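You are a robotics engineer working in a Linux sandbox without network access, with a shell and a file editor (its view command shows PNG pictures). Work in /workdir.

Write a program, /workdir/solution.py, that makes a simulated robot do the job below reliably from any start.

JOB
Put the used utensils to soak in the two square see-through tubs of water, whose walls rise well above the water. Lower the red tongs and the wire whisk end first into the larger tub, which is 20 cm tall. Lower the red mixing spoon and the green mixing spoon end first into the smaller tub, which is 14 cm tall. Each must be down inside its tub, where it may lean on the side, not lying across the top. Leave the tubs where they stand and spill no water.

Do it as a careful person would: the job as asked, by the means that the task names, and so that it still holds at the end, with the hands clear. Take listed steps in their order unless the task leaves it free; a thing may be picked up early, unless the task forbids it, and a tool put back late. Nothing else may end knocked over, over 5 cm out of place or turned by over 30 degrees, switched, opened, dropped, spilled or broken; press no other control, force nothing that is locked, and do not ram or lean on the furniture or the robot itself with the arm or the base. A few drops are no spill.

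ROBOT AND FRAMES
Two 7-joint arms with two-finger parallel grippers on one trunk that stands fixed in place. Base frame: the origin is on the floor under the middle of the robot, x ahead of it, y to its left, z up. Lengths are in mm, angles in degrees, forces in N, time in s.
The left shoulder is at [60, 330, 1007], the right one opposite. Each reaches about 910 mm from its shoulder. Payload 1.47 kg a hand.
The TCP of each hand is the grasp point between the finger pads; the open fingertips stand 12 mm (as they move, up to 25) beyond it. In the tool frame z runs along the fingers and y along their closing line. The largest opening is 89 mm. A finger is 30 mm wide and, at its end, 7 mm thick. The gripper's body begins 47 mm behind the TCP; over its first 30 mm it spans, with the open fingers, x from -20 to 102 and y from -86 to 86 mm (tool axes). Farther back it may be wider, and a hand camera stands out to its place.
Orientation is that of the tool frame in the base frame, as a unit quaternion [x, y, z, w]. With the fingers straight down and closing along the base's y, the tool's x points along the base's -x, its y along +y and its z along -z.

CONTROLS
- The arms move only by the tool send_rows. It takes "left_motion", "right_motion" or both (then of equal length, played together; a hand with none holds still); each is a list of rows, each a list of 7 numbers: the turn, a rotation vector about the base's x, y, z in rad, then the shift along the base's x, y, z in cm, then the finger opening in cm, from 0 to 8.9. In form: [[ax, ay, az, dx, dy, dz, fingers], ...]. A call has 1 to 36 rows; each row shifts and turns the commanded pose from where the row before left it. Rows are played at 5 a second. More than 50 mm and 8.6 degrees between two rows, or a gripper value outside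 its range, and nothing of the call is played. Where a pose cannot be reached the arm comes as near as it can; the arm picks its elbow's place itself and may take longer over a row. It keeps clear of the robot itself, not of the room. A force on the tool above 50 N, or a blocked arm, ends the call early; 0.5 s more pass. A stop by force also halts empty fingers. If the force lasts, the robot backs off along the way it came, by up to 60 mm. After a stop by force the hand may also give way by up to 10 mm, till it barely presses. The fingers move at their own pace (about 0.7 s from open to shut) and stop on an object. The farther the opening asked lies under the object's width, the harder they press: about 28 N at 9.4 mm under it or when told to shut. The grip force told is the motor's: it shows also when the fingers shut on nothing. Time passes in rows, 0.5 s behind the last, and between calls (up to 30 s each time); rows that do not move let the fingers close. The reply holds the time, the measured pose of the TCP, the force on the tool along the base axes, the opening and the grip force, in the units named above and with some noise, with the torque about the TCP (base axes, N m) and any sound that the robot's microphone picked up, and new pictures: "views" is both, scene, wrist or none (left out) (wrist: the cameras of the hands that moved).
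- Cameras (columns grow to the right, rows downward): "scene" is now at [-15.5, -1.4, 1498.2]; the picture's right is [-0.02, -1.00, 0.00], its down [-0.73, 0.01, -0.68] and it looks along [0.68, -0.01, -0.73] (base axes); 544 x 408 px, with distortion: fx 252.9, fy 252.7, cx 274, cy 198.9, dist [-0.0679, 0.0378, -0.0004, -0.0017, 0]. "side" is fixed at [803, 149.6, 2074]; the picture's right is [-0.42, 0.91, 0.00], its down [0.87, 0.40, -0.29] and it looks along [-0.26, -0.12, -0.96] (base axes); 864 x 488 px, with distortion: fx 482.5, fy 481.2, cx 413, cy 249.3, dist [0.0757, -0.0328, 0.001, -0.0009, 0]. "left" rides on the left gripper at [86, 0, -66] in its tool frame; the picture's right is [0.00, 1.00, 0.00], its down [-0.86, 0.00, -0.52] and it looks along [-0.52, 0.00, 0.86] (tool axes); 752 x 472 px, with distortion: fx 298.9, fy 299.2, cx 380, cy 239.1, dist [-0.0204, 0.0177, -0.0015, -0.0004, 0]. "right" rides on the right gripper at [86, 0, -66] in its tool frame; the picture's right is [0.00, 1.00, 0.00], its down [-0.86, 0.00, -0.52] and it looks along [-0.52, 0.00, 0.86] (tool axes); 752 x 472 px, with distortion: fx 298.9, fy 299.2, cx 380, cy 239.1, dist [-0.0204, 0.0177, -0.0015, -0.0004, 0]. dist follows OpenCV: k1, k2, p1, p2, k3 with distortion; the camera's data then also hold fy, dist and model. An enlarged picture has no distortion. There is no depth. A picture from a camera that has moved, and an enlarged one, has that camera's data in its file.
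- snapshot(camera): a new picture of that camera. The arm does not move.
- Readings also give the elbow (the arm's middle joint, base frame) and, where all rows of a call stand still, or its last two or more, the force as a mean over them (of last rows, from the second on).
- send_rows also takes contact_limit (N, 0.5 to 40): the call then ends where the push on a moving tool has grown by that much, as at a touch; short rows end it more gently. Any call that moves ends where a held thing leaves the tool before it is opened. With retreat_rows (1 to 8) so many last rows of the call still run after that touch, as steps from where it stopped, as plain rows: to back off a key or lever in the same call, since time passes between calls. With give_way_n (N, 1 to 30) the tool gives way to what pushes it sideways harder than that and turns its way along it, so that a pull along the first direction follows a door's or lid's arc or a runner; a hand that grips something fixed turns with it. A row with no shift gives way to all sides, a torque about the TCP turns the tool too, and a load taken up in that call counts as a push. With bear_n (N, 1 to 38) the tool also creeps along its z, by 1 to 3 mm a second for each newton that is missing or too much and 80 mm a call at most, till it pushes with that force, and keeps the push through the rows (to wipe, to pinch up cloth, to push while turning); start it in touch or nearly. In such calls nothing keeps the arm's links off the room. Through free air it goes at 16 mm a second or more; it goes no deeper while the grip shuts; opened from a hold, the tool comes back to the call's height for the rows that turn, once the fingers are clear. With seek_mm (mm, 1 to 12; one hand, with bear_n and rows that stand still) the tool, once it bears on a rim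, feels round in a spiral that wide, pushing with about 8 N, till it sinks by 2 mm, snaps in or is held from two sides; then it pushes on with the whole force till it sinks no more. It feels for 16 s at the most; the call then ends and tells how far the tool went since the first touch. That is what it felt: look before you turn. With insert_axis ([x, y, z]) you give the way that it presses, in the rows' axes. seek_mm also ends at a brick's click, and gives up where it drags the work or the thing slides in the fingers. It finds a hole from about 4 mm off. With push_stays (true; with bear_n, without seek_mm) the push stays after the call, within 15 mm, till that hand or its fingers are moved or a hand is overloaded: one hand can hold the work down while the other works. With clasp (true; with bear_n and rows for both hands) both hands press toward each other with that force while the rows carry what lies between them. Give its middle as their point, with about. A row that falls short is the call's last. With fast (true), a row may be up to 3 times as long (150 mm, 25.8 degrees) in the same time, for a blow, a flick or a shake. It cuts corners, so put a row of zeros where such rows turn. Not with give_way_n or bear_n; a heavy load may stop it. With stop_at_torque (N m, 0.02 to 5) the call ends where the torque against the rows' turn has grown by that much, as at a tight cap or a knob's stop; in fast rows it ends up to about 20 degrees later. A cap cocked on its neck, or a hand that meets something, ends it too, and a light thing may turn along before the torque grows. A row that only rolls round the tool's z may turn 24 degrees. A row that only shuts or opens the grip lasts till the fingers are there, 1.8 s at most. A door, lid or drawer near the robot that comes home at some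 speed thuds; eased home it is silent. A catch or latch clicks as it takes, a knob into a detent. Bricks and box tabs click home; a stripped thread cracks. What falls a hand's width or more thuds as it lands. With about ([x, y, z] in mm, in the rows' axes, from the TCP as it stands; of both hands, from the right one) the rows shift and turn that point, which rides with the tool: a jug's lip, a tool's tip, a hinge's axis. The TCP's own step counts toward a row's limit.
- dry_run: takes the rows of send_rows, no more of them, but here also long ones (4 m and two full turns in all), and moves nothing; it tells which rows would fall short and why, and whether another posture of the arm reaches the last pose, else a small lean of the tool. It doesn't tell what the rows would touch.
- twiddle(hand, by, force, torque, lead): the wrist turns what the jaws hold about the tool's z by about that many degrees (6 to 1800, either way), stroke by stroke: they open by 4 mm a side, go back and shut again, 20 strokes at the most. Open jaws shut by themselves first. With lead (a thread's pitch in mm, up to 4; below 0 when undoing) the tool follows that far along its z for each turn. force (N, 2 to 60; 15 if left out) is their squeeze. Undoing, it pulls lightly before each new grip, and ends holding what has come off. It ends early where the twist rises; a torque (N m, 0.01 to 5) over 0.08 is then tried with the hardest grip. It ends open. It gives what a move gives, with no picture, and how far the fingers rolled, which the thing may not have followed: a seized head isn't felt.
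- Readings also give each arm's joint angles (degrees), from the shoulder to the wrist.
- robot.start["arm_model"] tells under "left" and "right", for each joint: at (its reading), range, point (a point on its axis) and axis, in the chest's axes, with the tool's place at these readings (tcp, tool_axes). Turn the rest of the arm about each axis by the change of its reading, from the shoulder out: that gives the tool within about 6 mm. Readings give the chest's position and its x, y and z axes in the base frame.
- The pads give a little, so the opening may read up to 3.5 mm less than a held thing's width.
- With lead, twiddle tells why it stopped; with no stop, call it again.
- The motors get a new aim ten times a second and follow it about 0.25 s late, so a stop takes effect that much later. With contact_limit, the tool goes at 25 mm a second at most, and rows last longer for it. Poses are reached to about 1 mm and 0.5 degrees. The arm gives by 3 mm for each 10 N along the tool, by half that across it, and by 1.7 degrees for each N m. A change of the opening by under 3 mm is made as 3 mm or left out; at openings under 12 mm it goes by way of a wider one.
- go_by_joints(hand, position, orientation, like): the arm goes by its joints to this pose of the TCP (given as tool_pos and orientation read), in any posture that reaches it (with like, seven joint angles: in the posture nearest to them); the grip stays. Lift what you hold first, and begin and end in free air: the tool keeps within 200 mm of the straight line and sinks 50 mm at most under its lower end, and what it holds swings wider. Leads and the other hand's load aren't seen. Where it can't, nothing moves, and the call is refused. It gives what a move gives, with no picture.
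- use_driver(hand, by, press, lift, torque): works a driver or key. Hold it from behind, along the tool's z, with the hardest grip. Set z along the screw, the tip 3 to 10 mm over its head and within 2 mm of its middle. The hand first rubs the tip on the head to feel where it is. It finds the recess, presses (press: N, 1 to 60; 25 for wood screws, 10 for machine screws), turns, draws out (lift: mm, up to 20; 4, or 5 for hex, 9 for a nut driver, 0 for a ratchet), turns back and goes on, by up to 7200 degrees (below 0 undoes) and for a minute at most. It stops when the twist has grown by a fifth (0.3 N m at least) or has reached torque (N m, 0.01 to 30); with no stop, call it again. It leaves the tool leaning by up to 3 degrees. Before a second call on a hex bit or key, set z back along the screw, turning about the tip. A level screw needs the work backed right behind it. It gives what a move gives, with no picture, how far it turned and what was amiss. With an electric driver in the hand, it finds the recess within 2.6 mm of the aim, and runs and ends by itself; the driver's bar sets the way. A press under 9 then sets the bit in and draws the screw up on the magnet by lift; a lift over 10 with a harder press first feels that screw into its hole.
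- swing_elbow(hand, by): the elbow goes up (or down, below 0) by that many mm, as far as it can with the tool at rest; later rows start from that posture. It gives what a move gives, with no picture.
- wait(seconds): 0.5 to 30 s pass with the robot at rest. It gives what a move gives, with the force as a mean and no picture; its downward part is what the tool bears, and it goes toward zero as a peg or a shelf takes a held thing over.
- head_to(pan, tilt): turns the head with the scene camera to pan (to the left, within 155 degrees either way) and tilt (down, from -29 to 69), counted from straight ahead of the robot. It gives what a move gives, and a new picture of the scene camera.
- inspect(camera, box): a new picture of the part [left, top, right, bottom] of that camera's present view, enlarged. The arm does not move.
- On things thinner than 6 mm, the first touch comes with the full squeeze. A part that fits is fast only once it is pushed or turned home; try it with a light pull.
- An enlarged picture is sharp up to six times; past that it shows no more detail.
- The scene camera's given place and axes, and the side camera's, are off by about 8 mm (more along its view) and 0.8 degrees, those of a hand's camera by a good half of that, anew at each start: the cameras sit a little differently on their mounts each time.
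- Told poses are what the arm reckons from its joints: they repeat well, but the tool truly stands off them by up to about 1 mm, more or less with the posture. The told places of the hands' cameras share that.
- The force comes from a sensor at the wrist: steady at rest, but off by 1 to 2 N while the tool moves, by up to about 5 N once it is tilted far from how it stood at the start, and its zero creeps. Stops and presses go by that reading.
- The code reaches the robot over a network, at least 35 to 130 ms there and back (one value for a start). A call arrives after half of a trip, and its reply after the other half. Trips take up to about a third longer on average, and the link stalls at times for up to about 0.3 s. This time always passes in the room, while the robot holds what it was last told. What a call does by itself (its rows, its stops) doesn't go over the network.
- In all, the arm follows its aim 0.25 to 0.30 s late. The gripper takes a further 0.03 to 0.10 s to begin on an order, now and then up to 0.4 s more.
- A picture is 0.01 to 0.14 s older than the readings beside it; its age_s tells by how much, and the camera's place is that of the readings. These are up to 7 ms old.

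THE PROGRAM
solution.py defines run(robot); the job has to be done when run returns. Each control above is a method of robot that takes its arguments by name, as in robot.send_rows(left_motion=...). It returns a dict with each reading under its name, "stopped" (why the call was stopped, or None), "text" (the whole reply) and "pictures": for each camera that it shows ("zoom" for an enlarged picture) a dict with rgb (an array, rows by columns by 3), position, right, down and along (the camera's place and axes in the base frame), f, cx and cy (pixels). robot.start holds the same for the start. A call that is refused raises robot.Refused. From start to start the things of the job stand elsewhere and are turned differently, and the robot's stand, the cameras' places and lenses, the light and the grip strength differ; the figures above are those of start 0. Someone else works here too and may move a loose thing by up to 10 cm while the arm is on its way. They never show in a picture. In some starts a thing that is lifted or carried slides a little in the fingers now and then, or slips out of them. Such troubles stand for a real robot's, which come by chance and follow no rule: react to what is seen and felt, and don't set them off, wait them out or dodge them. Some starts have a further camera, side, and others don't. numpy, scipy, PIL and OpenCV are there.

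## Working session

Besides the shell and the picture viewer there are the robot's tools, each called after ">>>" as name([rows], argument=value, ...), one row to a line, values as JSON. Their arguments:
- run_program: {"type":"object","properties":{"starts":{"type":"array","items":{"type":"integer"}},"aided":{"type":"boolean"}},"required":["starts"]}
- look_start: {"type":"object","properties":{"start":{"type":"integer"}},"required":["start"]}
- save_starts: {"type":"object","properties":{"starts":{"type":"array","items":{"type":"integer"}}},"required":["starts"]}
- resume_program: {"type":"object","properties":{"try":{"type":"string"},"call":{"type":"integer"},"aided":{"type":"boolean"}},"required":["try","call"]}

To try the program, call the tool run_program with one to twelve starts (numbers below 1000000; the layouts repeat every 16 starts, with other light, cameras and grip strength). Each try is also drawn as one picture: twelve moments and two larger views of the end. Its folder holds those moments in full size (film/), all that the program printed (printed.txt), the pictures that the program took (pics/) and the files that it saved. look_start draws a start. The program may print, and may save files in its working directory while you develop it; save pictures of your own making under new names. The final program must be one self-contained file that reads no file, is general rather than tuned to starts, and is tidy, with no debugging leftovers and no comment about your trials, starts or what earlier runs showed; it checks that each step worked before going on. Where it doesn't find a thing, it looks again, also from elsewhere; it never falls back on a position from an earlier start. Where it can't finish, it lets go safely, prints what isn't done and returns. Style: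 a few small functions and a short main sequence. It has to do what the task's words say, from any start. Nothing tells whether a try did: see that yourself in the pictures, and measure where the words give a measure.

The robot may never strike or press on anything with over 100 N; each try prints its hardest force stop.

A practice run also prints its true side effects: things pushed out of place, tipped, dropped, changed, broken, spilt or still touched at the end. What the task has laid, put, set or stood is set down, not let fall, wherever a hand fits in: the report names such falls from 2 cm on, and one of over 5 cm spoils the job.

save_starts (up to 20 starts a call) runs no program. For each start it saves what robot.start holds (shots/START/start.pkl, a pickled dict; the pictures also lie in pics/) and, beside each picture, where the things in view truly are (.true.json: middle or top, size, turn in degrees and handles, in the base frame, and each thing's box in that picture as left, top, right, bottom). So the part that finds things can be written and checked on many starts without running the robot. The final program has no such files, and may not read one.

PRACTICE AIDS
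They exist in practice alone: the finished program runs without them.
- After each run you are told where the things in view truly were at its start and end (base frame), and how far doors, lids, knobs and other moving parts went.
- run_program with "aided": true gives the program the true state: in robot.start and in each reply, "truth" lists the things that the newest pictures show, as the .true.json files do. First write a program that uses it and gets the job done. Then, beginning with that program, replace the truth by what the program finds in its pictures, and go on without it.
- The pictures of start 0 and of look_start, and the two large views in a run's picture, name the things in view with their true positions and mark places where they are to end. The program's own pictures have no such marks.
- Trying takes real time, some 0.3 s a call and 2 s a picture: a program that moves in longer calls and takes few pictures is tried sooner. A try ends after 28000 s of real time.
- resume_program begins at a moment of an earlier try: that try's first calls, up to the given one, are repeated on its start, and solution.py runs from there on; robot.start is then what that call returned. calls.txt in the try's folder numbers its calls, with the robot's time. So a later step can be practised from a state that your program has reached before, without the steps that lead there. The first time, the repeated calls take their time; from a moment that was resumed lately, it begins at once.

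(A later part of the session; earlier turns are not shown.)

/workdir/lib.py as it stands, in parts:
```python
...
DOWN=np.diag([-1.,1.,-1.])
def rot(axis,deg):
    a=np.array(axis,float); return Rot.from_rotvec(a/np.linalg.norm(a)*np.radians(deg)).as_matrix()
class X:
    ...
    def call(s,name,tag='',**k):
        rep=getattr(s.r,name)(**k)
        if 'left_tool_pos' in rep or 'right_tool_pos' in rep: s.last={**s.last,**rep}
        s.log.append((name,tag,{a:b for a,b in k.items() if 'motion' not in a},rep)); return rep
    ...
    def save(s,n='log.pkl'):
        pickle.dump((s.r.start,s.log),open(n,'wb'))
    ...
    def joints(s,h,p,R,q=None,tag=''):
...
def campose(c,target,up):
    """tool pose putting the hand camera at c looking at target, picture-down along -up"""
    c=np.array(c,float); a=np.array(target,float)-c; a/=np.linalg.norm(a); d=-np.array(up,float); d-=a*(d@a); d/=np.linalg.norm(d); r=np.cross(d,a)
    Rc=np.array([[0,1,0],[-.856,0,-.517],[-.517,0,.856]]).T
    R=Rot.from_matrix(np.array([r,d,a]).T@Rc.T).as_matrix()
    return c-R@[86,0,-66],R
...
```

View /workdir/my/a.png

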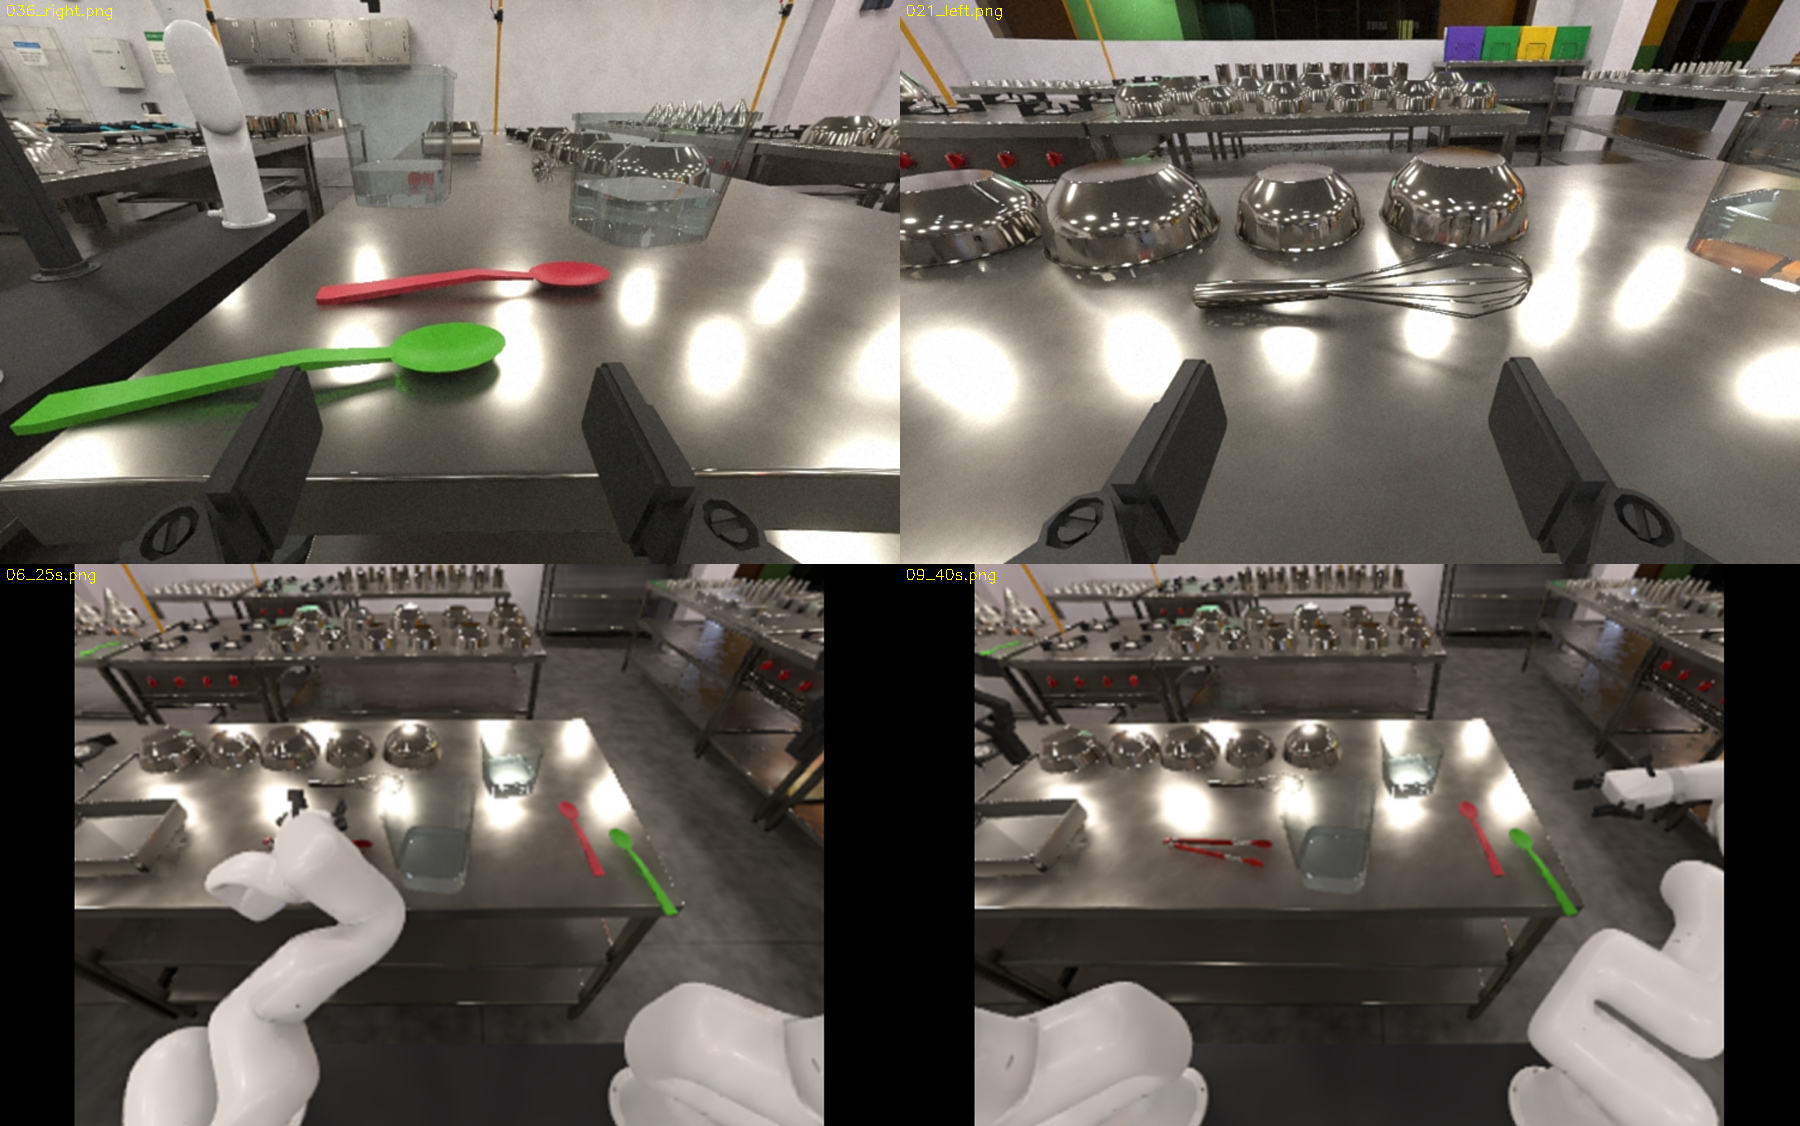

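```bash
cd /workdir; cat lib.py > solution.py; cat >> solution.py <<'E'
def run(robot):
    x=X(robot); seen={}
    UP=rot([0,0,1],180)@DOWN
    def note(rep):
        for t in rep.get('truth',[]):
            if t['name'] in('tongs','whisk','mixing spoon','clear tub'): seen[(t['name'],t['size'][2],round(t['centre'][0]/5),round(t['centre'][1]/5))]=t
    note(robot.start)
    def look(h,c,tag,zooms=(),up=None):
        c=np.array(c,float)
        if up is None: up=[c[0]-60,c[1]-(330 if h=='left' else -330),0]
        p,R=campose(c,c-[0,0,100],up)
        if x.joints(h,p,R,tag=tag):
            note(x.call('snapshot',tag,camera=h))
            for z in zooms: note(x.call('inspect',tag,camera=h,box=z))
    x.joints('left',[300,620,1300],rot([0,0,1],50)@UP)
    x.joints('right',[300,-620,1300],rot([0,0,1],-50)@UP)
    note(x.call('head_to','scene',pan=0,tilt=45))
    for b in ([60,100,230,260],[190,100,360,260],[310,100,480,260]): note(x.call('inspect','scene',camera='scene',box=b))
    look('left',[520,450,1400],'survey',[[190,70,570,310]],[1,0,0])
    look('left',[520,60,1400],'survey',[[190,70,570,310]],[1,0,0])
    x.joints('left',[300,620,1300],rot([0,0,1],50)@UP)
    look('right',[520,-300,1400],'survey',[[190,70,570,310]],[1,0,0])
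    x.joints('right',[300,-620,1300],rot([0,0,1],-50)@UP)
    things=list(seen.values())
    for h in('left','right'):
        for t in things:
            if (h=='left')==(t['name'] in('tongs','whisk') or t['size'][2]==200):
                c=np.array(t['centre']); d=c[:2]-[60,330 if h=='left' else -330]; d/=np.linalg.norm(d)
                if t['name']=='clear tub': look(h,[*(c[:2]-d*10),1330],t['name']+str(int(t['size'][2])))
                else: look(h,[*(c[:2]-d*70),1250],t['name'])
        x.joints(h,[300,620 if h=='left' else -620,1300],rot([0,0,1],50 if h=='left' else -50)@UP)
    x.save()
E
```

```text
(no output)
```

>>> run_program(starts=[16,17,18,19,20,21,22,23], aided=true)

```text
start 16: the program ran to its end; ended at 38 s after 29 calls; force stops 0; side effects: none; picture: runs/004_start16/film.png
truly, at the start (base frame, mm): tongs middle [579.0, 345.0, 875.0], turned -99.0 degrees; whisk middle [818.0, 303.0, 888.0], turned -97.0 degrees; mixing spoon middle [614.0, -317.0, 869.0], turned 6.0 degrees; mixing spoon middle [506.0, -435.0, 868.0], turned 12.0 degrees; clear tub middle [516.0, 52.0, 960.0], turned -9.0 degrees
truly, at the end (base frame, mm): tongs middle [579.0, 345.0, 875.0], turned -99.0 degrees; whisk middle [818.0, 303.0, 888.0], turned -97.0 degrees; mixing spoon middle [614.0, -317.0, 869.0], turned 6.0 degrees; mixing spoon middle [506.0, -435.0, 868.0], turned 12.0 degrees
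 left dt 3.6 maxdq 137 err [-0.1 -0.2 -0.3] 0.2 F [0.1, 0.1, -0.1] [-0.02, 0.0, 0.0] want [-49.  -0.  -2.  59.  -0. 122.  -0.] dq [ 20.3  -0.6 -19.8   0.8  -0.3  -0.5   0.4] None
 right dt 3.6 maxdq 138 err [-0.5 -0.1  0.3] 0.3 F [0.4, -0.3, 0.1] [0.04, 0.06, 0.0] want [-49.  -0.  -2.  59.  -0. 122.  -0.] dq [ 12.4  -0.2 -12.4   0.2  -0.1  -0.2   0.3] None
survey left dt 2.3 maxdq 43 err [-0.2 -0.2 -0.2] 0.1 F [0.9, -0.6, 0.9] [0.06, 0.16, 0.04] want [-21. -21.  -0.  94.  11.  78. -21.] dq [ 2.1  0.  -1.5 -0.  -0.7 -0.1  0.6] None
survey left dt 2.4 maxdq 61 err [-0.6 -0.3  0.2] 0.3 F [1.1, -0.5, 1.1] [0.05, 0.21, 0.03] want [ 40.  -5.   2.  78. -20.  84.  40.] dq [-1.4  0.3  1.3 -0.5  0.1  0.5 -0. ] None
 left dt 3.0 maxdq 88 err [-0.3  0.3 -0.1] 0.2 F [-0.1, 0.3, -0.1] [-0.04, -0.01, 0.0] want [-49.  -0.  -2.  59.  -0. 122.  -0.] dq [ 23.6  -0.2 -23.3   0.2  -0.3  -0.1   0.4] None
survey right dt 1.8 maxdq 45 err [-0.2  0.9  0.1] 0.3 F [-0.1, -0.3, 0.0] [0.03, -0.01, 0.03] want [  3. -25.   2.  97.  -2.  76.   5.] dq [-0.4  0.2  0.3 -0.3  0.1  0.3 -0.2] None
 right dt 2.3 maxdq 51 err [-1.5 -0.9  0.1] 0.4 F [-0.2, 0.1, 0.2] [-0.01, 0.0, 0.01] want [-49.  -0.  -2.  59.  -0. 122.  -0.] dq [ 4.8 -0.3 -4.9  0.5 -0.1 -0.4  0.1] None
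tongs left dt 2.3 maxdq 73 err [ 0.  -0.3 -0.1] 0.3 F [0.9, -0.2, 0.9] [0.01, 0.18, 0.01] want [ -2. -36.   0. 131.   0.  54.  -0.] dq [-0.   0.1  0.1 -0.1 -0.3  0.1  0.4] None
whisk left dt 2.1 maxdq 47 err [ 0.4 -0.4 -0.6] 0.1 F [1.0, -0.5, 0.3] [0.06, 0.14, 0.04] want [ 3. 11. -1. 86.  0. 52. -0.] dq [-2.6  0.1  2.9 -0.  -0.8 -0.   0.5] None
clear tub200 left dt 2.5 maxdq 31 err [ 1.3  0.  -0.8] 0.2 F [0.9, -0.1, 0.3] [0.03, 0.12, -0.03] want [ 31. -19.   0. 105.   0.  63.  -0.] dq [-1.4  0.2  1.  -0.1  0.8 -0.1 -0.5] None
 left dt 3.4 maxdq 78 err [ 0.8 -0.1  0.2] 0.3 F [0.0, 0.0, -0.3] [-0.01, 0.0, 0.0] want [-49.  -0.  -2.  59.  -0. 122.  -0.] dq [ 9.6  0.4 -9.4 -0.7  0.   0.5  0.1] None
mixing spoon right dt 2.3 maxdq 70 err [-0.3  0.3  0.1] 0.3 F [-0.1, -0.2, 0.3] [0.01, 0.03, 0.02] want [  2. -29.  -1. 127.  -0.  51.   0.] dq [-0.4  0.   0.3 -0.1  0.   0.2  0.2] None
mixing spoon right dt 2.2 maxdq 20 err [ 0.9  0.3 -0.1] 0.2 F [-0.2, -0.4, 0.1] [0.05, -0.01, 0.05] want [-10. -49.  -2. 138.  -3.  60.   3.] dq [ 0.1  0.2 -0.1 -0.1  0.1 -0.1  0. ] None
 right dt 2.7 maxdq 79 err [0.9 0.2 0.4] 0.2 F [-0.2, 0.3, 0.4] [-0.05, -0.01, 0.0] want [-49.  -0.  -2.  59.  -0. 122.  -0.] dq [ 4.2  0.4 -4.1 -0.6  0.1  0.3  0.4] None

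start 17: the program ran to its end; ended at 36 s after 29 calls; force stops 0; side effects: none; picture: runs/004_start17/film.png
truly, at the start (base frame, mm): tongs middle [581.0, 178.0, 875.0], turned 109.0 degrees; whisk middle [599.0, 552.0, 888.0], turned -120.0 degrees; mixing spoon middle [671.0, -236.0, 869.0], turned -2.0 degrees; mixing spoon middle [599.0, -388.0, 869.0], turned -23.0 degrees; clear tub middle [535.0, -98.0, 930.0], turned -21.0 degrees
truly, at the end (base frame, mm): tongs middle [581.0, 178.0, 875.0], turned 109.0 degrees; whisk middle [599.0, 552.0, 888.0], turned -120.0 degrees; mixing spoon middle [671.0, -236.0, 869.0], turned -2.0 degrees; mixing spoon middle [599.0, -388.0, 869.0], turned -23.0 degrees
3.6 maxdq 139 err [0.2 0.3 0. ] 0.3 F [0.0, 0.0, 0.1] [-0.01, 0.0, 0.0] want [-49.  -0.  -2.  59.  -0. 122.  -0.] dq [ 14.4   0.1 -14.5  -0.2   0.3   0.1   0.2] None
 right dt 3.5 maxdq 137 err [-0.5  0.4  0.3] 0.1 F [-0.4, 0.9, 0.1] [-0.1, -0.06, 0.0] want [-49.  -0.  -2.  59.  -0. 122.  -0.] dq [ 23.3  -0.3 -22.9   0.3  -0.2  -0.    0.3] None
survey left dt 2.2 maxdq 44 err [-0.2 -0.2 -0.1] 0.3 F [-0.9, 0.4, -0.4] [-0.05, -0.13, -0.03] want [-21. -21.  -0.  94.  11.  78. -21.] dq [ 2.9 -0.1 -2.1  0.2 -1.  -0.3  0.9] None
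survey left dt 2.5 maxdq 60 err [-0.  -0.5  0.4] 0.3 F [-0.8, 0.3, -0.6] [-0.03, -0.13, -0.02] want [ 40.  -5.   2.  78. -20.  84.  40.] dq [-3.1  0.3  2.8 -0.4  0.2  0.4 -0.3] None
 left dt 2.9 maxdq 86 err [-0.7 -0.1 -0.4] 0.1 F [0.1, 0.0, -0.1] [0.0, 0.02, 0.0] want [-49.  -0.  -2.  59.  -0. 122.  -0.] dq [ 14.3  -0.2 -14.1   0.3  -0.2  -0.1   0.1] None
survey right dt 1.9 maxdq 46 err [0.1 0.5 0.1] 0.0 F [-0.2, -0.1, -0.3] [0.01, -0.05, 0.01] want [  3. -25.   2.  97.  -2.  76.   5.] dq [-0.3 -0.1  0.4  0.   0.2  0.  -0.1] None
 right dt 2.3 maxdq 51 err [-0.7 -0.6  0.3] 0.3 F [0.0, 0.2, -0.3] [-0.04, 0.0, 0.0] want [-49.  -0.  -2.  59.  -0. 122.  -0.] dq [ 6.4  0.3 -6.5 -0.3  0.   0.4  0.1] None
tongs left dt 2.2 maxdq 70 err [-0.2 -0.1  0.9] 0.2 F [-0.9, 0.7, -0.6] [-0.1, -0.14, -0.02] want [ 19. -32.  -2. 128.  -2.  52.   1.] dq [-1.   0.1  0.8 -0.2  0.4  0.1 -0.1] None
whisk left dt 2.6 maxdq 41 err [ 0.4 -1.  -0.4] 0.3 F [-0.6, 0.0, -0.5] [0.01, -0.12, 0.0] want [-24. -24.   1. 122.   1.  50.  -0.] dq [-0.2 -0.   0.3  0.1 -0.  -0.1 -0.2] None
 left dt 2.3 maxdq 72 err [ 0.1 -0.5  0.1] 0.1 F [0.3, 0.6, -0.3] [-0.09, 0.04, 0.02] want [-49.  -0.  -2.  59.  -0. 122.  -0.] dq [ 5.4 -0.2 -5.3  0.2  0.  -0.1  0.2] None
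mixing spoon right dt 2.3 maxdq 73 err [0.1 0.8 0.3] 0.2 F [0.5, 0.3, -0.3] [-0.02, 0.03, -0.01] want [  9. -17.  -0. 117.  -0.  49.  -0.] dq [-0.6  0.1  0.7 -0.1  0.1  0.3  0.1] None
mixing spoon right dt 2.1 maxdq 15 err [ 0.2 -0.4 -0.8] 0.2 F [0.0, 0.4, 0.0] [-0.05, -0.02, -0.03] want [ -6. -32.  -0. 128.  -0.  52.   0.] dq [ 0.1  0.  -0.1  0.1 -0.4 -0.1  0.2] None
clear tub140 right dt 2.4 maxdq 32 err [-0.  -1.5  0.5] 0.1 F [0.4, 0.1, -0.6] [0.01, 0.01, 0.01] want [ 26. -20.  -0. 106.  -0.  63.   0.] dq [-1.2 -0.2  0.7  0.1  0.5 -0.1 -0.4] None
 right dt 2.4 maxdq 74 err [-1.  -1.5  0.5] 0.4 F [-0.5, -0.1, 0.6] [0.02, -0.07, 0.0] want [-49.  -0.  -2.  59.  -0. 122.  -0.] dq [ 9.2  0.1 -9.6 -0.1  0.2 -0.1 -0.2] None

start 18: the program ran to its end; ended at 37 s after 31 calls; force stops 0; side effects: none; picture: runs/004_start18/film.png
truly, at the start (base frame, mm): tongs middle [590.0, 319.0, 875.0], turned -174.0 degrees; whisk middle [654.0, 539.0, 888.0], turned -172.0 degrees; mixing spoon middle [564.0, -190.0, 869.0], turned 174.0 degrees; mixing spoon middle [538.0, -318.0, 869.0], turned -12.0 degrees; clear tub middle [429.0, 148.0, 960.0], turned 179.0 degrees
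truly, at the end (base frame, mm): tongs middle [590.0, 319.0, 875.0], turned -174.0 degrees; whisk middle [654.0, 539.0, 888.0], turned -172.0 degrees; mixing spoon middle [564.0, -190.0, 869.0], turned 174.0 degrees; mixing spoon middle [538.0, -318.0, 869.0], turned -12.0 degrees
134 err [-1.2  0.   0.9] 0.1 F [-0.4, 0.2, 0.4] [-0.03, -0.06, 0.0] want [-49.  -0.  -2.  59.  -0. 122.  -0.] dq [ 19.7  -0.2 -19.6   0.1  -0.1  -0.1   0.1] None
survey left dt 1.8 maxdq 44 err [-0.3 -0.7  0.5] 0.3 F [-0.1, -0.2, 0.2] [0.01, 0.0, 0.01] want [-21. -21.  -0.  94.  11.  78. -21.] dq [-0.4  0.   0.4 -0.2 -0.1  0.2  0.2] None
survey left dt 2.1 maxdq 62 err [-0.2 -0.4  0.2] 0.5 F [-0.3, -0.2, 0.0] [0.01, -0.03, 0.01] want [ 40.  -5.   2.  78. -20.  84.  40.] dq [-3.5  0.3  3.3 -0.5  0.1  0.4 -0.2] None
 left dt 3.4 maxdq 85 err [ 0.9 -0.9  0.1] 0.1 F [-0.1, -0.1, 0.1] [0.01, 0.0, 0.0] want [-49.  -0.  -2.  59.  -0. 122.  -0.] dq [ 39.5   0.1 -39.   -0.2  -0.2   0.1   0.4] None
survey right dt 1.7 maxdq 45 err [0.2 0.2 0.1] 0.4 F [-0.4, 0.0, -0.1] [0.01, -0.06, 0.02] want [  3. -25.   2.  97.  -2.  76.   5.] dq [-0.4  0.3  0.4 -0.3 -0.   0.3  0. ] None
 right dt 1.9 maxdq 51 err [-1.  -0.1  0.4] 0.2 F [-0.3, 0.1, 0.1] [0.01, -0.02, 0.0] want [-49.  -0.  -2.  59.  -0. 122.  -0.] dq [ 4.7 -0.1 -4.8  0.2  0.  -0.1  0.2] None
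tongs left dt 3.0 maxdq 71 err [-0.2  0.3  0.1] 0.1 F [-0.2, -0.1, -0.3] [0.01, -0.04, 0.0] want [  2. -34.  -0. 130.  -0.  53.   0.] dq [ 0.2 -0.1 -0.2  0.1 -0.2 -0.1  0. ] None
whisk left dt 2.0 maxdq 20 err [-0.2 -1.2  0.1] 0.1 F [-0.4, -0.2, -0.3] [0.04, -0.06, 0.01] want [-18. -15.  -1. 115.  -1.  49.   0.] dq [ 0.9 -0.1 -0.7  0.  -0.3  0.1  0.2] None
clear tub200 left dt 1.7 maxdq 44 err [-1.2 -1.5  1.4] 0.4 F [-0.4, 0.0, 0.1] [0.01, -0.04, 0.01] want [ 27. -41.  -0. 121.  -1.  69.   1.] dq [-0.9  0.2  0.9 -0.4  0.4  0.4 -0.1] None
 left dt 2.3 maxdq 75 err [-1.4 -1.2  0.9] 0.3 F [-0.1, -0.3, 0.2] [0.04, -0.02, 0.0] want [-49.  -0.  -2.  59.  -0. 122.  -0.] dq [ 5.1 -0.3 -5.1  0.2  0.1 -0.  -0. ] None
mixing spoon right dt 2.2 maxdq 72 err [ 0.2  0.7 -0.7] 0.4 F [-0.2, 0.1, 0.4] [-0.01, 0.0, -0.02] want [ 18. -36.  -2. 131.  -2.  54.   1.] dq [-0.6  0.1  0.6  0.   0.2 -0.  -0.3] None
mixing spoon right dt 1.1 maxdq 16 err [-0.1  0.  -0. ] 0.4 F [-0.8, 0.0, 0.1] [-0.01, -0.09, -0.02] want [  2. -45.  -0. 136.  -0.  57.   0.] dq [ 0.2 -0.2 -0.2  0.2  0.2 -0.3  0.1] None
clear tub140 right dt 3.0 maxdq 70 err [-0.4 -1.5  0.6] 0.2 F [-0.3, 0.4, 0.5] [-0.07, -0.01, -0.04] want [32. 15.  0. 66. -0. 67.  0.] dq [-0.9 -0.   1.1 -0.1 -0.5  0.3  0.2] None
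 right dt 3.2 maxdq 80 err [ 1.3  1.  -0.9] 0.1 F [0.2, -0.1, 0.2] [0.02, 0.03, 0.0] want [-49.  -0.  -2.  59.  -0. 122.  -0.] dq [ 14.8  -0.1 -14.3   0.4  -0.1  -0.2   0.3] None

start 19: the program ran to its end; ended at 41 s after 29 calls; force stops 0; side effects: none; picture: runs/004_start19/film.png
truly, at the start (base frame, mm): tongs middle [811.0, 196.0, 875.0], turned 1.0 degrees; whisk middle [666.0, 436.0, 888.0], turned -74.0 degrees; mixing spoon middle [610.0, -290.0, 869.0], turned 0.0 degrees; tub top [863.0, -199.0, 864.0], turned 61.0 degrees; mixing spoon middle [635.0, -425.0, 869.0], turned -150.0 degrees
truly, at the end (base frame, mm): tongs middle [811.0, 196.0, 875.0], turned 1.0 degrees; whisk middle [666.0, 436.0, 888.0], turned -74.0 degrees; mixing spoon middle [610.0, -290.0, 869.0], turned 0.0 degrees; tub top [863.0, -199.0, 864.0], turned 61.0 degrees; mixing spoon middle [635.0, -425.0, 869.0], turned -150.0 degrees
 left dt 3.6 maxdq 137 err [-0.4  0.4  0.3] 0.2 F [-0.1, 0.1, 0.0] [-0.01, -0.01, 0.0] want [-49.  -0.  -2.  59.  -0. 122.  -0.] dq [ 4.5  0.2 -4.7 -0.3  0.1  0.2 -0. ] None
 right dt 3.5 maxdq 139 err [-0.4 -0.1  0.1] 0.2 F [-0.1, 0.1, 0.0] [0.0, -0.02, -0.01] want [-49.  -0.  -2.  59.  -0. 122.  -0.] dq [ 15.1  -0.3 -14.8   0.3  -0.3  -0.2   0.2] None
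survey left dt 2.2 maxdq 44 err [-0.4 -0.5 -0. ] 0.2 F [0.2, -0.1, 0.6] [0.01, 0.06, 0.01] want [-21. -21.  -0.  94.  11.  78. -21.] dq [ 0.5  0.  -0.2 -0.1 -0.4  0.1  0.4] None
survey left dt 3.2 maxdq 61 err [-0.1  0.  -0. ] 0.3 F [-0.1, -0.3, 0.3] [0.04, 0.01, 0.03] want [ 40.  -5.   2.  78. -20.  84.  40.] dq [-3.5 -0.1  3.1  0.2  0.2 -0.2 -0.1] None
 left dt 3.6 maxdq 85 err [1.2 0.1 0.5] 0.3 F [0.0, 0.1, -0.2] [-0.02, 0.01, 0.0] want [-49.  -0.  -2.  59.  -0. 122.  -0.] dq [ 39.3   0.2 -39.   -0.3   0.    0.1   0.3] None
survey right dt 1.9 maxdq 46 err [ 0.2  0.5 -0. ] 0.3 F [-0.3, 0.0, 0.1] [-0.01, -0.04, -0.01] want [  3. -25.   2.  97.  -2.  76.   5.] dq [-0.5 -0.1  0.3  0.2  0.1 -0.2  0.2] None
 right dt 3.0 maxdq 51 err [1.1 0.7 0.1] 0.2 F [-0.2, 0.1, 0.1] [-0.02, -0.01, -0.01] want [-49.  -0.  -2.  59.  -0. 122.  -0.] dq [ 3.5 -0.2 -3.1  0.3 -0.2 -0.2  0.2] None
tongs left dt 3.0 maxdq 69 err [-0.1  1.2  0.2] 0.1 F [-0.2, -0.2, -0.1] [0.02, -0.02, 0.02] want [ 9. 12.  2. 85. -0. 52.  0.] dq [ 1.6 -0.  -1.9  0.1  0.7 -0.1 -0.5] None
whisk left dt 2.5 maxdq 32 err [ 0.6 -1.1  0.1] 0.1 F [0.1, -0.2, 0.1] [0.02, 0.02, 0.01] want [-10. -17.  -0. 117.  -0.  49.   0.] dq [ 0.8  0.2 -0.6 -0.2 -0.3  0.   0.4] None
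clear tub200 left dt 2.5 maxdq 38 err [ 0.9  1.1 -0.3] 0.2 F [0.0, -0.2, 0.3] [0.03, 0.02, 0.01] want [ 29. -16.  -0. 103.  -0.  62.   0.] dq [-1.5  0.2  0.9 -0.1  0.7  0.1 -0.5] None
 left dt 3.3 maxdq 77 err [ 0.9  0.2 -0.6] 0.2 F [0.1, 0.0, 0.2] [0.0, 0.01, 0.0] want [-49.  -0.  -2.  59.  -0. 122.  -0.] dq [ 9.4 -0.  -9.1  0.2 -0.2 -0.2 -0. ] None
mixing spoon right dt 2.3 maxdq 70 err [0.9 0.8 0.6] 0.2 F [-0.1, 0.0, 0.0] [0.0, -0.01, 0.0] want [  4. -30.   0. 127.   0.  52.  -0.] dq [-0.4  0.1  0.5 -0.2 -0.  -0.   0.2] None
mixing spoon right dt 2.0 maxdq 12 err [0.1 0.8 0.2] 0.2 F [-0.2, 0.1, -0.1] [-0.02, -0.04, -0.02] want [ -9. -24.  -1. 122.  -0.  50.   0.] dq [ 0.4 -0.  -0.2  0.  -0.3 -0.   0.2] None
 right dt 3.2 maxdq 72 err [ 0.6  0.9 -0.2] 0.3 F [0.0, 0.0, 0.1] [-0.01, 0.01, 0.0] want [-49.  -0.  -2.  59.  -0. 122.  -0.] dq [ 6.8 -0.3 -6.6  0.4  0.1 -0.3  0.4] None

start 20: the program ran to its end; ended at 36 s after 29 calls; force stops 0; side effects: none; picture: runs/004_start20/film.png
truly, at the start (base frame, mm): tongs middle [610.0, 260.0, 875.0], turned 13.0 degrees; whisk middle [693.0, 517.0, 888.0], turned 13.0 degrees; mixing spoon middle [466.0, -191.0, 869.0], turned -111.0 degrees; mixing spoon middle [707.0, -387.0, 869.0], turned 29.0 degrees; clear tub middle [546.0, 90.0, 960.0], turned -104.0 degrees
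truly, at the end (base frame, mm): tongs middle [610.0, 260.0, 875.0], turned 13.0 degrees; whisk middle [693.0, 517.0, 888.0], turned 13.0 degrees; mixing spoon middle [466.0, -191.0, 869.0], turned -111.0 degrees; mixing spoon middle [707.0, -387.0, 869.0], turned 29.0 degrees
  0.5 -0.2] 0.1 F [0.1, 0.2, -0.3] [-0.03, 0.02, 0.0] want [-49.  -0.  -2.  59.  -0. 122.  -0.] dq [ 17.8  -0.1 -17.6   0.2  -0.2  -0.1   0.2] None
 right dt 3.5 maxdq 141 err [-0.3 -0.3 -0.6] 0.3 F [0.2, 0.4, 0.1] [-0.06, 0.02, -0.01] want [-49.  -0.  -2.  59.  -0. 122.  -0.] dq [ 11.8  -0.1 -11.8   0.2   0.   -0.1   0.2] None
survey left dt 2.0 maxdq 44 err [ 0.5 -0.6 -0.1] 0.1 F [1.0, 0.2, 0.3] [-0.02, 0.15, -0.02] want [-21. -21.  -0.  94.  11.  78. -21.] dq [ 2.  -0.  -1.3  0.1 -0.8 -0.2  0.6] None
survey left dt 2.4 maxdq 61 err [-0.3 -0.6  0.4] 0.3 F [1.0, 0.2, 0.2] [-0.01, 0.14, -0.01] want [ 40.  -5.   2.  78. -20.  84.  40.] dq [-2.2  0.3  2.1 -0.4  0.1  0.4 -0.1] None
 left dt 2.8 maxdq 87 err [-0.6  0.2  0.2] 0.2 F [0.2, -0.2, 0.2] [0.05, 0.03, -0.01] want [-49.  -0.  -2.  59.  -0. 122.  -0.] dq [ 20.3   0.1 -20.3  -0.2   0.1   0.2  -0.1] None
survey right dt 1.9 maxdq 45 err [ 0.7  0.4 -0. ] 0.4 F [-0.2, -0.2, -0.1] [0.02, -0.04, 0.01] want [  3. -25.   2.  97.  -2.  76.   5.] dq [-0.1  0.3  0.1 -0.3 -0.   0.3  0.2] None
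 right dt 2.7 maxdq 51 err [ 0.9 -0.1 -0.1] 0.2 F [0.3, 0.1, 0.0] [-0.01, 0.03, -0.01] want [-49.  -0.  -2.  59.  -0. 122.  -0.] dq [ 4.3  0.  -4.   0.  -0.2 -0.1  0.1] None
tongs left dt 2.2 maxdq 71 err [-0.4 -0.7 -0.2] 0.4 F [1.1, 0.4, 0.5] [-0.03, 0.17, -0.04] want [  7. -29.   1. 127.   0.  51.  -0.] dq [-0.5 -0.   0.6  0.1 -0.2  0.   0.3] None
whisk left dt 2.2 maxdq 22 err [ 0.  -0.7 -0.5] 0.1 F [0.8, 0.0, 0.5] [0.0, 0.13, 0.02] want [-16.  -9.  -0. 109.  -0.  49.   0.] dq [ 0.9 -0.  -0.7  0.2 -0.3 -0.1  0.3] None
clear tub200 left dt 2.5 maxdq 42 err [ 0.8  0.6 -0.3] 0.4 F [0.7, 0.5, 0.6] [-0.03, 0.13, -0.06] want [ 26. -17.  -0. 104.  -0.  62.   0.] dq [-1.  -0.1  0.7  0.4  0.2 -0.5 -0.1] None
 left dt 2.3 maxdq 74 err [-0.6  1.4 -0.3] 0.3 F [0.0, -0.2, -0.2] [0.04, 0.02, -0.01] want [-49.  -0.  -2.  59.  -0. 122.  -0.] dq [  9.8  -0.1 -10.1   0.3   0.3  -0.3  -0.1] None
mixing spoon right dt 2.5 maxdq 82 err [ 0.4  0.5 -0. ] 0.2 F [-0.3, -0.1, 0.0] [0.01, -0.06, 0.0] want [ 22. -55.  -2. 141.  -3.  63.   2.] dq [-0.8  0.3  0.6 -0.2  0.6 -0.  -0.6] None
mixing spoon right dt 1.7 maxdq 44 err [ 0.8 -0.  -0.8] 0.2 F [-0.3, 0.3, -0.4] [-0.05, -0.08, -0.02] want [ -5. -11.  -0. 111.  -0.  49.   0.] dq [ 1.   0.1 -1.  -0.   0.1 -0.1 -0. ] None
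 right dt 2.4 maxdq 73 err [ 0.2 -0.4 -0.1] 0.3 F [0.1, 0.1, -0.1] [-0.01, 0.01, -0.01] want [-49.  -0.  -2.  59.  -0. 122.  -0.] dq [ 12.2   0.  -12.2   0.    0.2  -0.    0. ] None

start 21: the program ran to its end; ended at 40 s after 31 calls; force stops 0; side effects: none; picture: runs/004_start21/film.png
truly, at the start (base frame, mm): tongs middle [671.0, 261.0, 875.0], turned 177.0 degrees; whisk middle [607.0, 464.0, 888.0], turned -81.0 degrees; mixing spoon middle [508.0, -246.0, 868.0], turned 0.0 degrees; mixing spoon middle [728.0, -321.0, 869.0], turned 92.0 degrees
truly, at the end (base frame, mm): tongs middle [671.0, 261.0, 875.0], turned 177.0 degrees; whisk middle [607.0, 464.0, 888.0], turned -81.0 degrees; mixing spoon middle [508.0, -246.0, 868.0], turned 0.0 degrees; mixing spoon middle [728.0, -321.0, 869.0], turned 92.0 degrees
0.3] None
 right dt 3.5 maxdq 136 err [-0.1 -0.7 -0.2] 0.3 F [0.4, -0.5, 0.0] [0.03, 0.05, 0.0] want [-49.  -0.  -2.  59.  -0. 122.  -0.] dq [ 27.7   0.3 -27.7  -0.4   0.    0.3  -0.1] None
survey left dt 2.0 maxdq 44 err [ 0.1 -0.5 -0. ] 0.4 F [0.7, -0.7, 0.2] [0.08, 0.09, 0.04] want [-21. -21.  -0.  94.  11.  78. -21.] dq [ 1.6  0.1 -1.  -0.3 -0.9  0.1  0.4] None
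survey left dt 2.2 maxdq 61 err [-0.7 -0.2 -0.1] 0.2 F [0.3, 0.0, -0.1] [-0.01, 0.02, 0.0] want [ 40.  -5.   2.  78. -20.  84.  40.] dq [-2.9 -0.1  2.7  0.2  0.3 -0.1 -0. ] None
 left dt 3.5 maxdq 86 err [ 0.4 -0.8 -0.1] 0.1 F [0.2, -0.6, 0.0] [0.1, 0.04, 0.01] want [-49.  -0.  -2.  59.  -0. 122.  -0.] dq [ 39.8  -0.1 -39.1  -0.1  -0.5   0.1   0.6] None
survey right dt 1.9 maxdq 45 err [ 0.1  0.4 -0.4] 0.2 F [0.4, -1.4, 0.5] [0.17, 0.09, 0.1] want [  3. -25.   2.  97.  -2.  76.   5.] dq [-0.9  0.1  0.6 -0.   0.5  0.  -0.1] None
 right dt 2.8 maxdq 51 err [0.8 0.6 0.3] 0.3 F [0.0, 0.2, -0.1] [-0.02, 0.0, 0.0] want [-49.  -0.  -2.  59.  -0. 122.  -0.] dq [ 4.6  0.1 -4.5 -0.1  0.2  0.1 -0. ] None
tongs left dt 3.1 maxdq 73 err [-0.1  0.6  0.1] 0.2 F [0.8, -0.2, 0.7] [0.03, 0.14, 0.01] want [  7. -17.  -0. 117.  -0.  49.   0.] dq [ 1.  -0.  -0.9  0.  -0.5  0.   0.5] None
whisk left dt 2.1 maxdq 19 err [ 0.8 -1.1 -0. ] 0.3 F [0.7, -0.5, 0.2] [0.05, 0.09, 0.04] want [-12. -28.  -2. 125.  -1.  51.   1.] dq [ 0.3  0.  -0.   0.1 -0.1 -0.3  0.2] None
clear tub200 left dt 1.7 maxdq 38 err [ 0.6 -2.8 -0.6] 0.4 F [0.2, -0.3, 0.4] [0.04, 0.04, 0.02] want [19. -1. -1. 87. -0. 63.  0.] dq [-2.5  0.3  2.9 -0.4 -0.5  0.1  0.6] None
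 left dt 2.2 maxdq 66 err [-0.3 -0.7 -0.2] 0.2 F [0.2, -0.1, 0.3] [0.02, 0.04, 0.0] want [-49.  -0.  -2.  59.  -0. 122.  -0.] dq [ 30.1  -0.1 -29.8   0.   -0.1   0.1   0.4] None
mixing spoon right dt 3.2 maxdq 80 err [0.5 0.1 0.3] 0.2 F [0.6, -1.0, 0.3] [0.13, 0.09, 0.08] want [  8. -49.   2. 138.   2.  60.  -2.] dq [-0.2  0.1  0.2 -0.1  0.1  0.1  0. ] None
mixing spoon right dt 1.9 maxdq 42 err [ 0.1 -0.3  0.7] 0.2 F [0.4, -1.2, 0.4] [0.13, 0.07, 0.08] want [  1.  -7.   0. 107.   0.  49.  -0.] dq [ 1.5 -0.1 -1.5  0.1 -0.  -0.1 -0.1] None
clear tub140 right dt 2.2 maxdq 21 err [ 1.  -1.1 -0.9] 0.2 F [0.6, -1.0, 0.5] [0.11, 0.1, 0.09] want [ 23. -12.   0.  99.   0.  62.  -0.] dq [-1.2 -0.1  0.8  0.3  0.5 -0.4 -0.5] None
 right dt 3.1 maxdq 71 err [0.7 0.1 0.2] 0.2 F [0.1, -0.1, -0.1] [0.02, 0.0, 0.0] want [-49.  -0.  -2.  59.  -0. 122.  -0.] dq [ 9.7  0.2 -9.7 -0.3  0.1  0.2 -0. ] None

start 22: the program ran to its end; ended at 33 s after 29 calls; force stops 0; side effects: none; picture: runs/004_start22/film.png
truly, at the start (base frame, mm): tongs middle [493.0, 119.0, 875.0], turned 80.0 degrees; whisk middle [806.0, 364.0, 888.0], turned 88.0 degrees; mixing spoon middle [560.0, -290.0, 869.0], turned 0.0 degrees; mixing spoon middle [578.0, -434.0, 869.0], turned 168.0 degrees
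truly, at the end (base frame, mm): tongs middle [493.0, 119.0, 875.0], turned 80.0 degrees; whisk middle [806.0, 364.0, 888.0], turned 88.0 degrees; mixing spoon middle [560.0, -290.0, 869.0], turned 0.0 degrees; mixing spoon middle [578.0, -434.0, 869.0], turned 168.0 degrees
 dt 3.6 maxdq 136 err [-0.2  0.   0. ] 0.5 F [0.0, -0.4, 0.1] [0.05, -0.01, 0.01] want [-49.  -0.  -2.  59.  -0. 122.  -0.] dq [ 17.4   0.1 -17.3  -0.1   0.1   0.1  -0.2] None
 right dt 3.6 maxdq 140 err [-0.4 -0.4  0.1] 0.1 F [-0.4, 0.2, 0.2] [-0.03, -0.05, 0.01] want [-49.  -1.  -2.  59.  -0. 122.  -0.] dq [ 15.3   0.3 -15.4  -0.4   0.1   0.3   0.1] None
survey left dt 1.8 maxdq 44 err [ 0.2 -0.1 -0.3] 0.3 F [0.1, 0.1, -0.2] [-0.02, 0.0, 0.0] want [-21. -21.  -0.  94.  11.  78. -21.] dq [ 1.5  0.2 -1.  -0.3 -0.6  0.1  0.6] None
survey left dt 2.3 maxdq 61 err [-0.4 -0.4 -0.5] 0.3 F [0.0, -0.6, -0.1] [0.08, -0.01, 0.04] want [ 40.  -5.   2.  78. -20.  84.  40.] dq [-2.5  0.4  2.2 -0.4  0.3  0.4 -0.2] None
 left dt 2.8 maxdq 86 err [-0.6  0.  -0.1] 0.3 F [0.3, -0.2, 0.2] [0.03, 0.03, 0.0] want [-49.  -0.  -2.  59.  -0. 122.  -0.] dq [ 16.   -0.1 -15.8   0.1  -0.1  -0.1  -0.2] None
survey right dt 1.8 maxdq 46 err [-0.   0.4  0.5] 0.4 F [-0.1, -0.9, 0.3] [0.11, 0.0, 0.01] want [  3. -25.   2.  97.  -2.  76.   5.] dq [-0.4  0.2  0.4 -0.4 -0.   0.3  0.2] None
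 right dt 2.1 maxdq 51 err [-0.2 -0.8  0.6] 0.2 F [-0.7, 0.5, -0.3] [-0.08, -0.1, 0.0] want [-49.  -1.  -2.  59.  -0. 122.  -0.] dq [ 5.4  0.3 -5.4 -0.4 -0.1  0.1  0.2] None
tongs left dt 2.3 maxdq 77 err [ 0.1 -0.1  0.2] 0.3 F [0.0, -0.4, 0.2] [0.06, 0.01, 0.03] want [ 27. -44.  -1. 136.  -1.  57.   1.] dq [-0.8  0.1  0.6 -0.1  0.3 -0.  -0.4] None
whisk left dt 1.9 maxdq 52 err [-0.1  0.6  0.5] 0.4 F [-0.2, -0.3, -0.1] [0.05, -0.04, 0.03] want [-3.  8.  1. 89. -0. 51.  0.] dq [ 4.3  0.2 -4.8 -0.4  1.4  0.4 -1.2] None
clear tub200 left dt 1.5 maxdq 24 err [-0.8 -1.   0.3] 0.1 F [-0.2, -0.7, 0.1] [0.09, -0.01, 0.05] want [25.  4. -0. 81.  0. 64.  0.] dq [-9.2  0.   9.9  0.1 -1.  -0.1  0.7] None
 left dt 2.3 maxdq 65 err [-1.2  1.2  0.2] 0.1 F [-0.5, 0.0, 0.1] [-0.01, -0.06, 0.0] want [-49.  -0.  -2.  59.  -0. 122.  -0.] dq [ 25.5   0.3 -25.6  -0.5   0.    0.3  -0.2] None
mixing spoon right dt 2.3 maxdq 75 err [-0.4  0.2  0.6] 0.2 F [0.0, -0.8, 0.1] [0.1, 0.0, 0.01] want [  4. -40.   0. 134.   0.  55.  -0.] dq [-0.4 -0.   0.3  0.   0.  -0.1 -0.1] None
mixing spoon right dt 1.2 maxdq 13 err [ 0.5 -0.4 -0.3] 0.4 F [0.1, -0.2, -0.1] [0.03, 0.0, -0.04] want [ -9. -34.  -2. 130.  -2.  53.   1.] dq [ 0.3  0.2 -0.4 -0.3 -0.1  0.1  0.1] None
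 right dt 2.3 maxdq 71 err [ 0.  -0.3 -0.2] 0.2 F [-0.4, -0.1, -0.4] [0.01, -0.04, 0.0] want [-49.  -1.  -2.  59.  -0. 122.  -0.] dq [ 4.  -0.2 -4.   0.3  0.  -0.3  0.1] None

start 23: the program ran to its end; ended at 37 s after 31 calls; force stops 0; side effects: none; picture: runs/004_start23/film.png
truly, at the start (base frame, mm): tongs middle [662.0, 232.0, 875.0], turned -176.0 degrees; whisk middle [715.0, 404.0, 888.0], turned 20.0 degrees; mixing spoon middle [561.0, -275.0, 869.0], turned 1.0 degrees; mixing spoon middle [782.0, -385.0, 869.0], turned 13.0 degrees; clear tub middle [496.0, 91.0, 960.0], turned 3.0 degrees; clear tub middle [611.0, -100.0, 930.0], turned 179.0 degrees
truly, at the end (base frame, mm): tongs middle [662.0, 232.0, 875.0], turned -176.0 degrees; whisk middle [715.0, 404.0, 888.0], turned 20.0 degrees; mixing spoon middle [561.0, -275.0, 869.0], turned 1.0 degrees; mixing spoon middle [782.0, -385.0, 869.0], turned 13.0 degrees
 None
 right dt 3.6 maxdq 143 err [-0.3 -0.4 -0.5] 0.3 F [0.2, -0.2, -0.2] [0.0, 0.03, 0.01] want [-49.  -0.  -2.  58.  -0. 122.  -0.] dq [ 21.7  -0.1 -21.6   0.2   0.    0.    0.3] None
survey left dt 1.8 maxdq 44 err [-0.2  0.  -0.2] 0.4 F [0.4, -0.4, -0.1] [0.05, 0.03, 0.04] want [-21. -21.  -0.  94.  11.  78. -21.] dq [ 1.4  0.1 -0.8 -0.1 -0.8  0.2  0.4] None
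survey left dt 2.3 maxdq 61 err [-0.1 -0.2 -0. ] 0.2 F [0.1, -0.1, 0.4] [0.02, 0.04, 0.01] want [ 40.  -5.   2.  78. -20.  84.  40.] dq [-2.4 -0.   2.2  0.1  0.  -0.1  0.1] None
 left dt 2.6 maxdq 87 err [ 0.  -0.4  0.5] 0.3 F [0.6, -0.2, -0.1] [0.04, 0.07, 0.0] want [-49.  -0.  -2.  59.  -0. 122.  -0.] dq [ 20.9  -0.5 -20.3   0.5  -0.4  -0.4   0.2] None
survey right dt 1.8 maxdq 45 err [-0.   0.3 -0.3] 0.1 F [0.0, -0.1, -0.2] [-0.02, 0.0, 0.0] want [  3. -25.   2.  97.  -2.  76.   5.] dq [-0.3 -0.2  0.3  0.2  0.1 -0.2  0. ] None
 right dt 2.1 maxdq 51 err [-0.4 -0.2  0.3] 0.3 F [0.2, -0.1, 0.2] [0.01, 0.03, -0.01] want [-49.  -0.  -2.  58.  -0. 122.  -0.] dq [ 2.6 -0.1 -2.8  0.1  0.2  0.   0.1] None
tongs left dt 2.2 maxdq 72 err [ 0.2 -0.1  0.1] 0.4 F [-0.1, 0.0, 0.3] [0.0, 0.01, 0.0] want [  9. -18.   0. 118.   0.  49.  -0.] dq [-0.9  0.1  0.8 -0.1  0.1  0.3  0. ] None
whisk left dt 2.0 maxdq 15 err [ 0.1 -0.9 -0.2] 0.1 F [0.1, -0.1, 0.1] [0.0, 0.02, 0.01] want [ -6.  -9.   0. 109.  -0.  49.   0.] dq [-0.1 -0.1  0.1  0.1  0.  -0.1  0.2] None
clear tub200 left dt 2.3 maxdq 36 err [0.8 0.3 0.3] 0.3 F [0.2, -0.8, 0.1] [0.1, 0.04, 0.04] want [ 29. -26.  -0. 111.  -0.  64.   0.] dq [ 0.   0.1 -0.  -0.  -0.3  0.1  0.3] None
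 left dt 2.5 maxdq 78 err [ 0.   0.9 -0.2] 0.2 F [0.1, 0.3, -0.3] [-0.04, 0.02, 0.0] want [-49.  -0.  -2.  59.  -0. 122.  -0.] dq [ 6.7 -0.  -6.7  0.1 -0.1 -0.2 -0.2] None
mixing spoon right dt 2.3 maxdq 75 err [-0.5  0.3  0.1] 0.4 F [0.1, -0.1, 0.2] [-0.01, 0.04, 0.0] want [  5. -39.   1. 133.   1.  55.  -1.] dq [-0.1 -0.1  0.3  0.  -0.3  0.1  0.2] None
mixing spoon right dt 2.4 maxdq 43 err [-1.   1.2  1.1] 0.3 F [0.4, -0.1, -0.3] [-0.01, 0.04, -0.02] want [-3.  4. -1. 95.  0. 50. -0.] dq [ 2.8 -0.3 -2.8  0.3  0.5 -0.2 -0.3] None
clear tub140 right dt 1.4 maxdq 23 err [-2.1  2.5  1. ] 0.5 F [0.3, 0.1, -0.1] [-0.02, 0.05, 0.01] want [23. -7. -0. 93. -0. 62. -0.] dq [-1.5 -0.4  1.9  0.4 -0.3 -0.4  0.6] None
 right dt 3.0 maxdq 70 err [1.1 0.  0. ] 0.1 F [0.2, -0.2, 0.2] [0.01, 0.05, 0.0] want [-49.  -0.  -2.  58.  -0. 122.  -0.] dq [ 10.5   0.1 -10.3  -0.1   0.    0.    0.2] None
```

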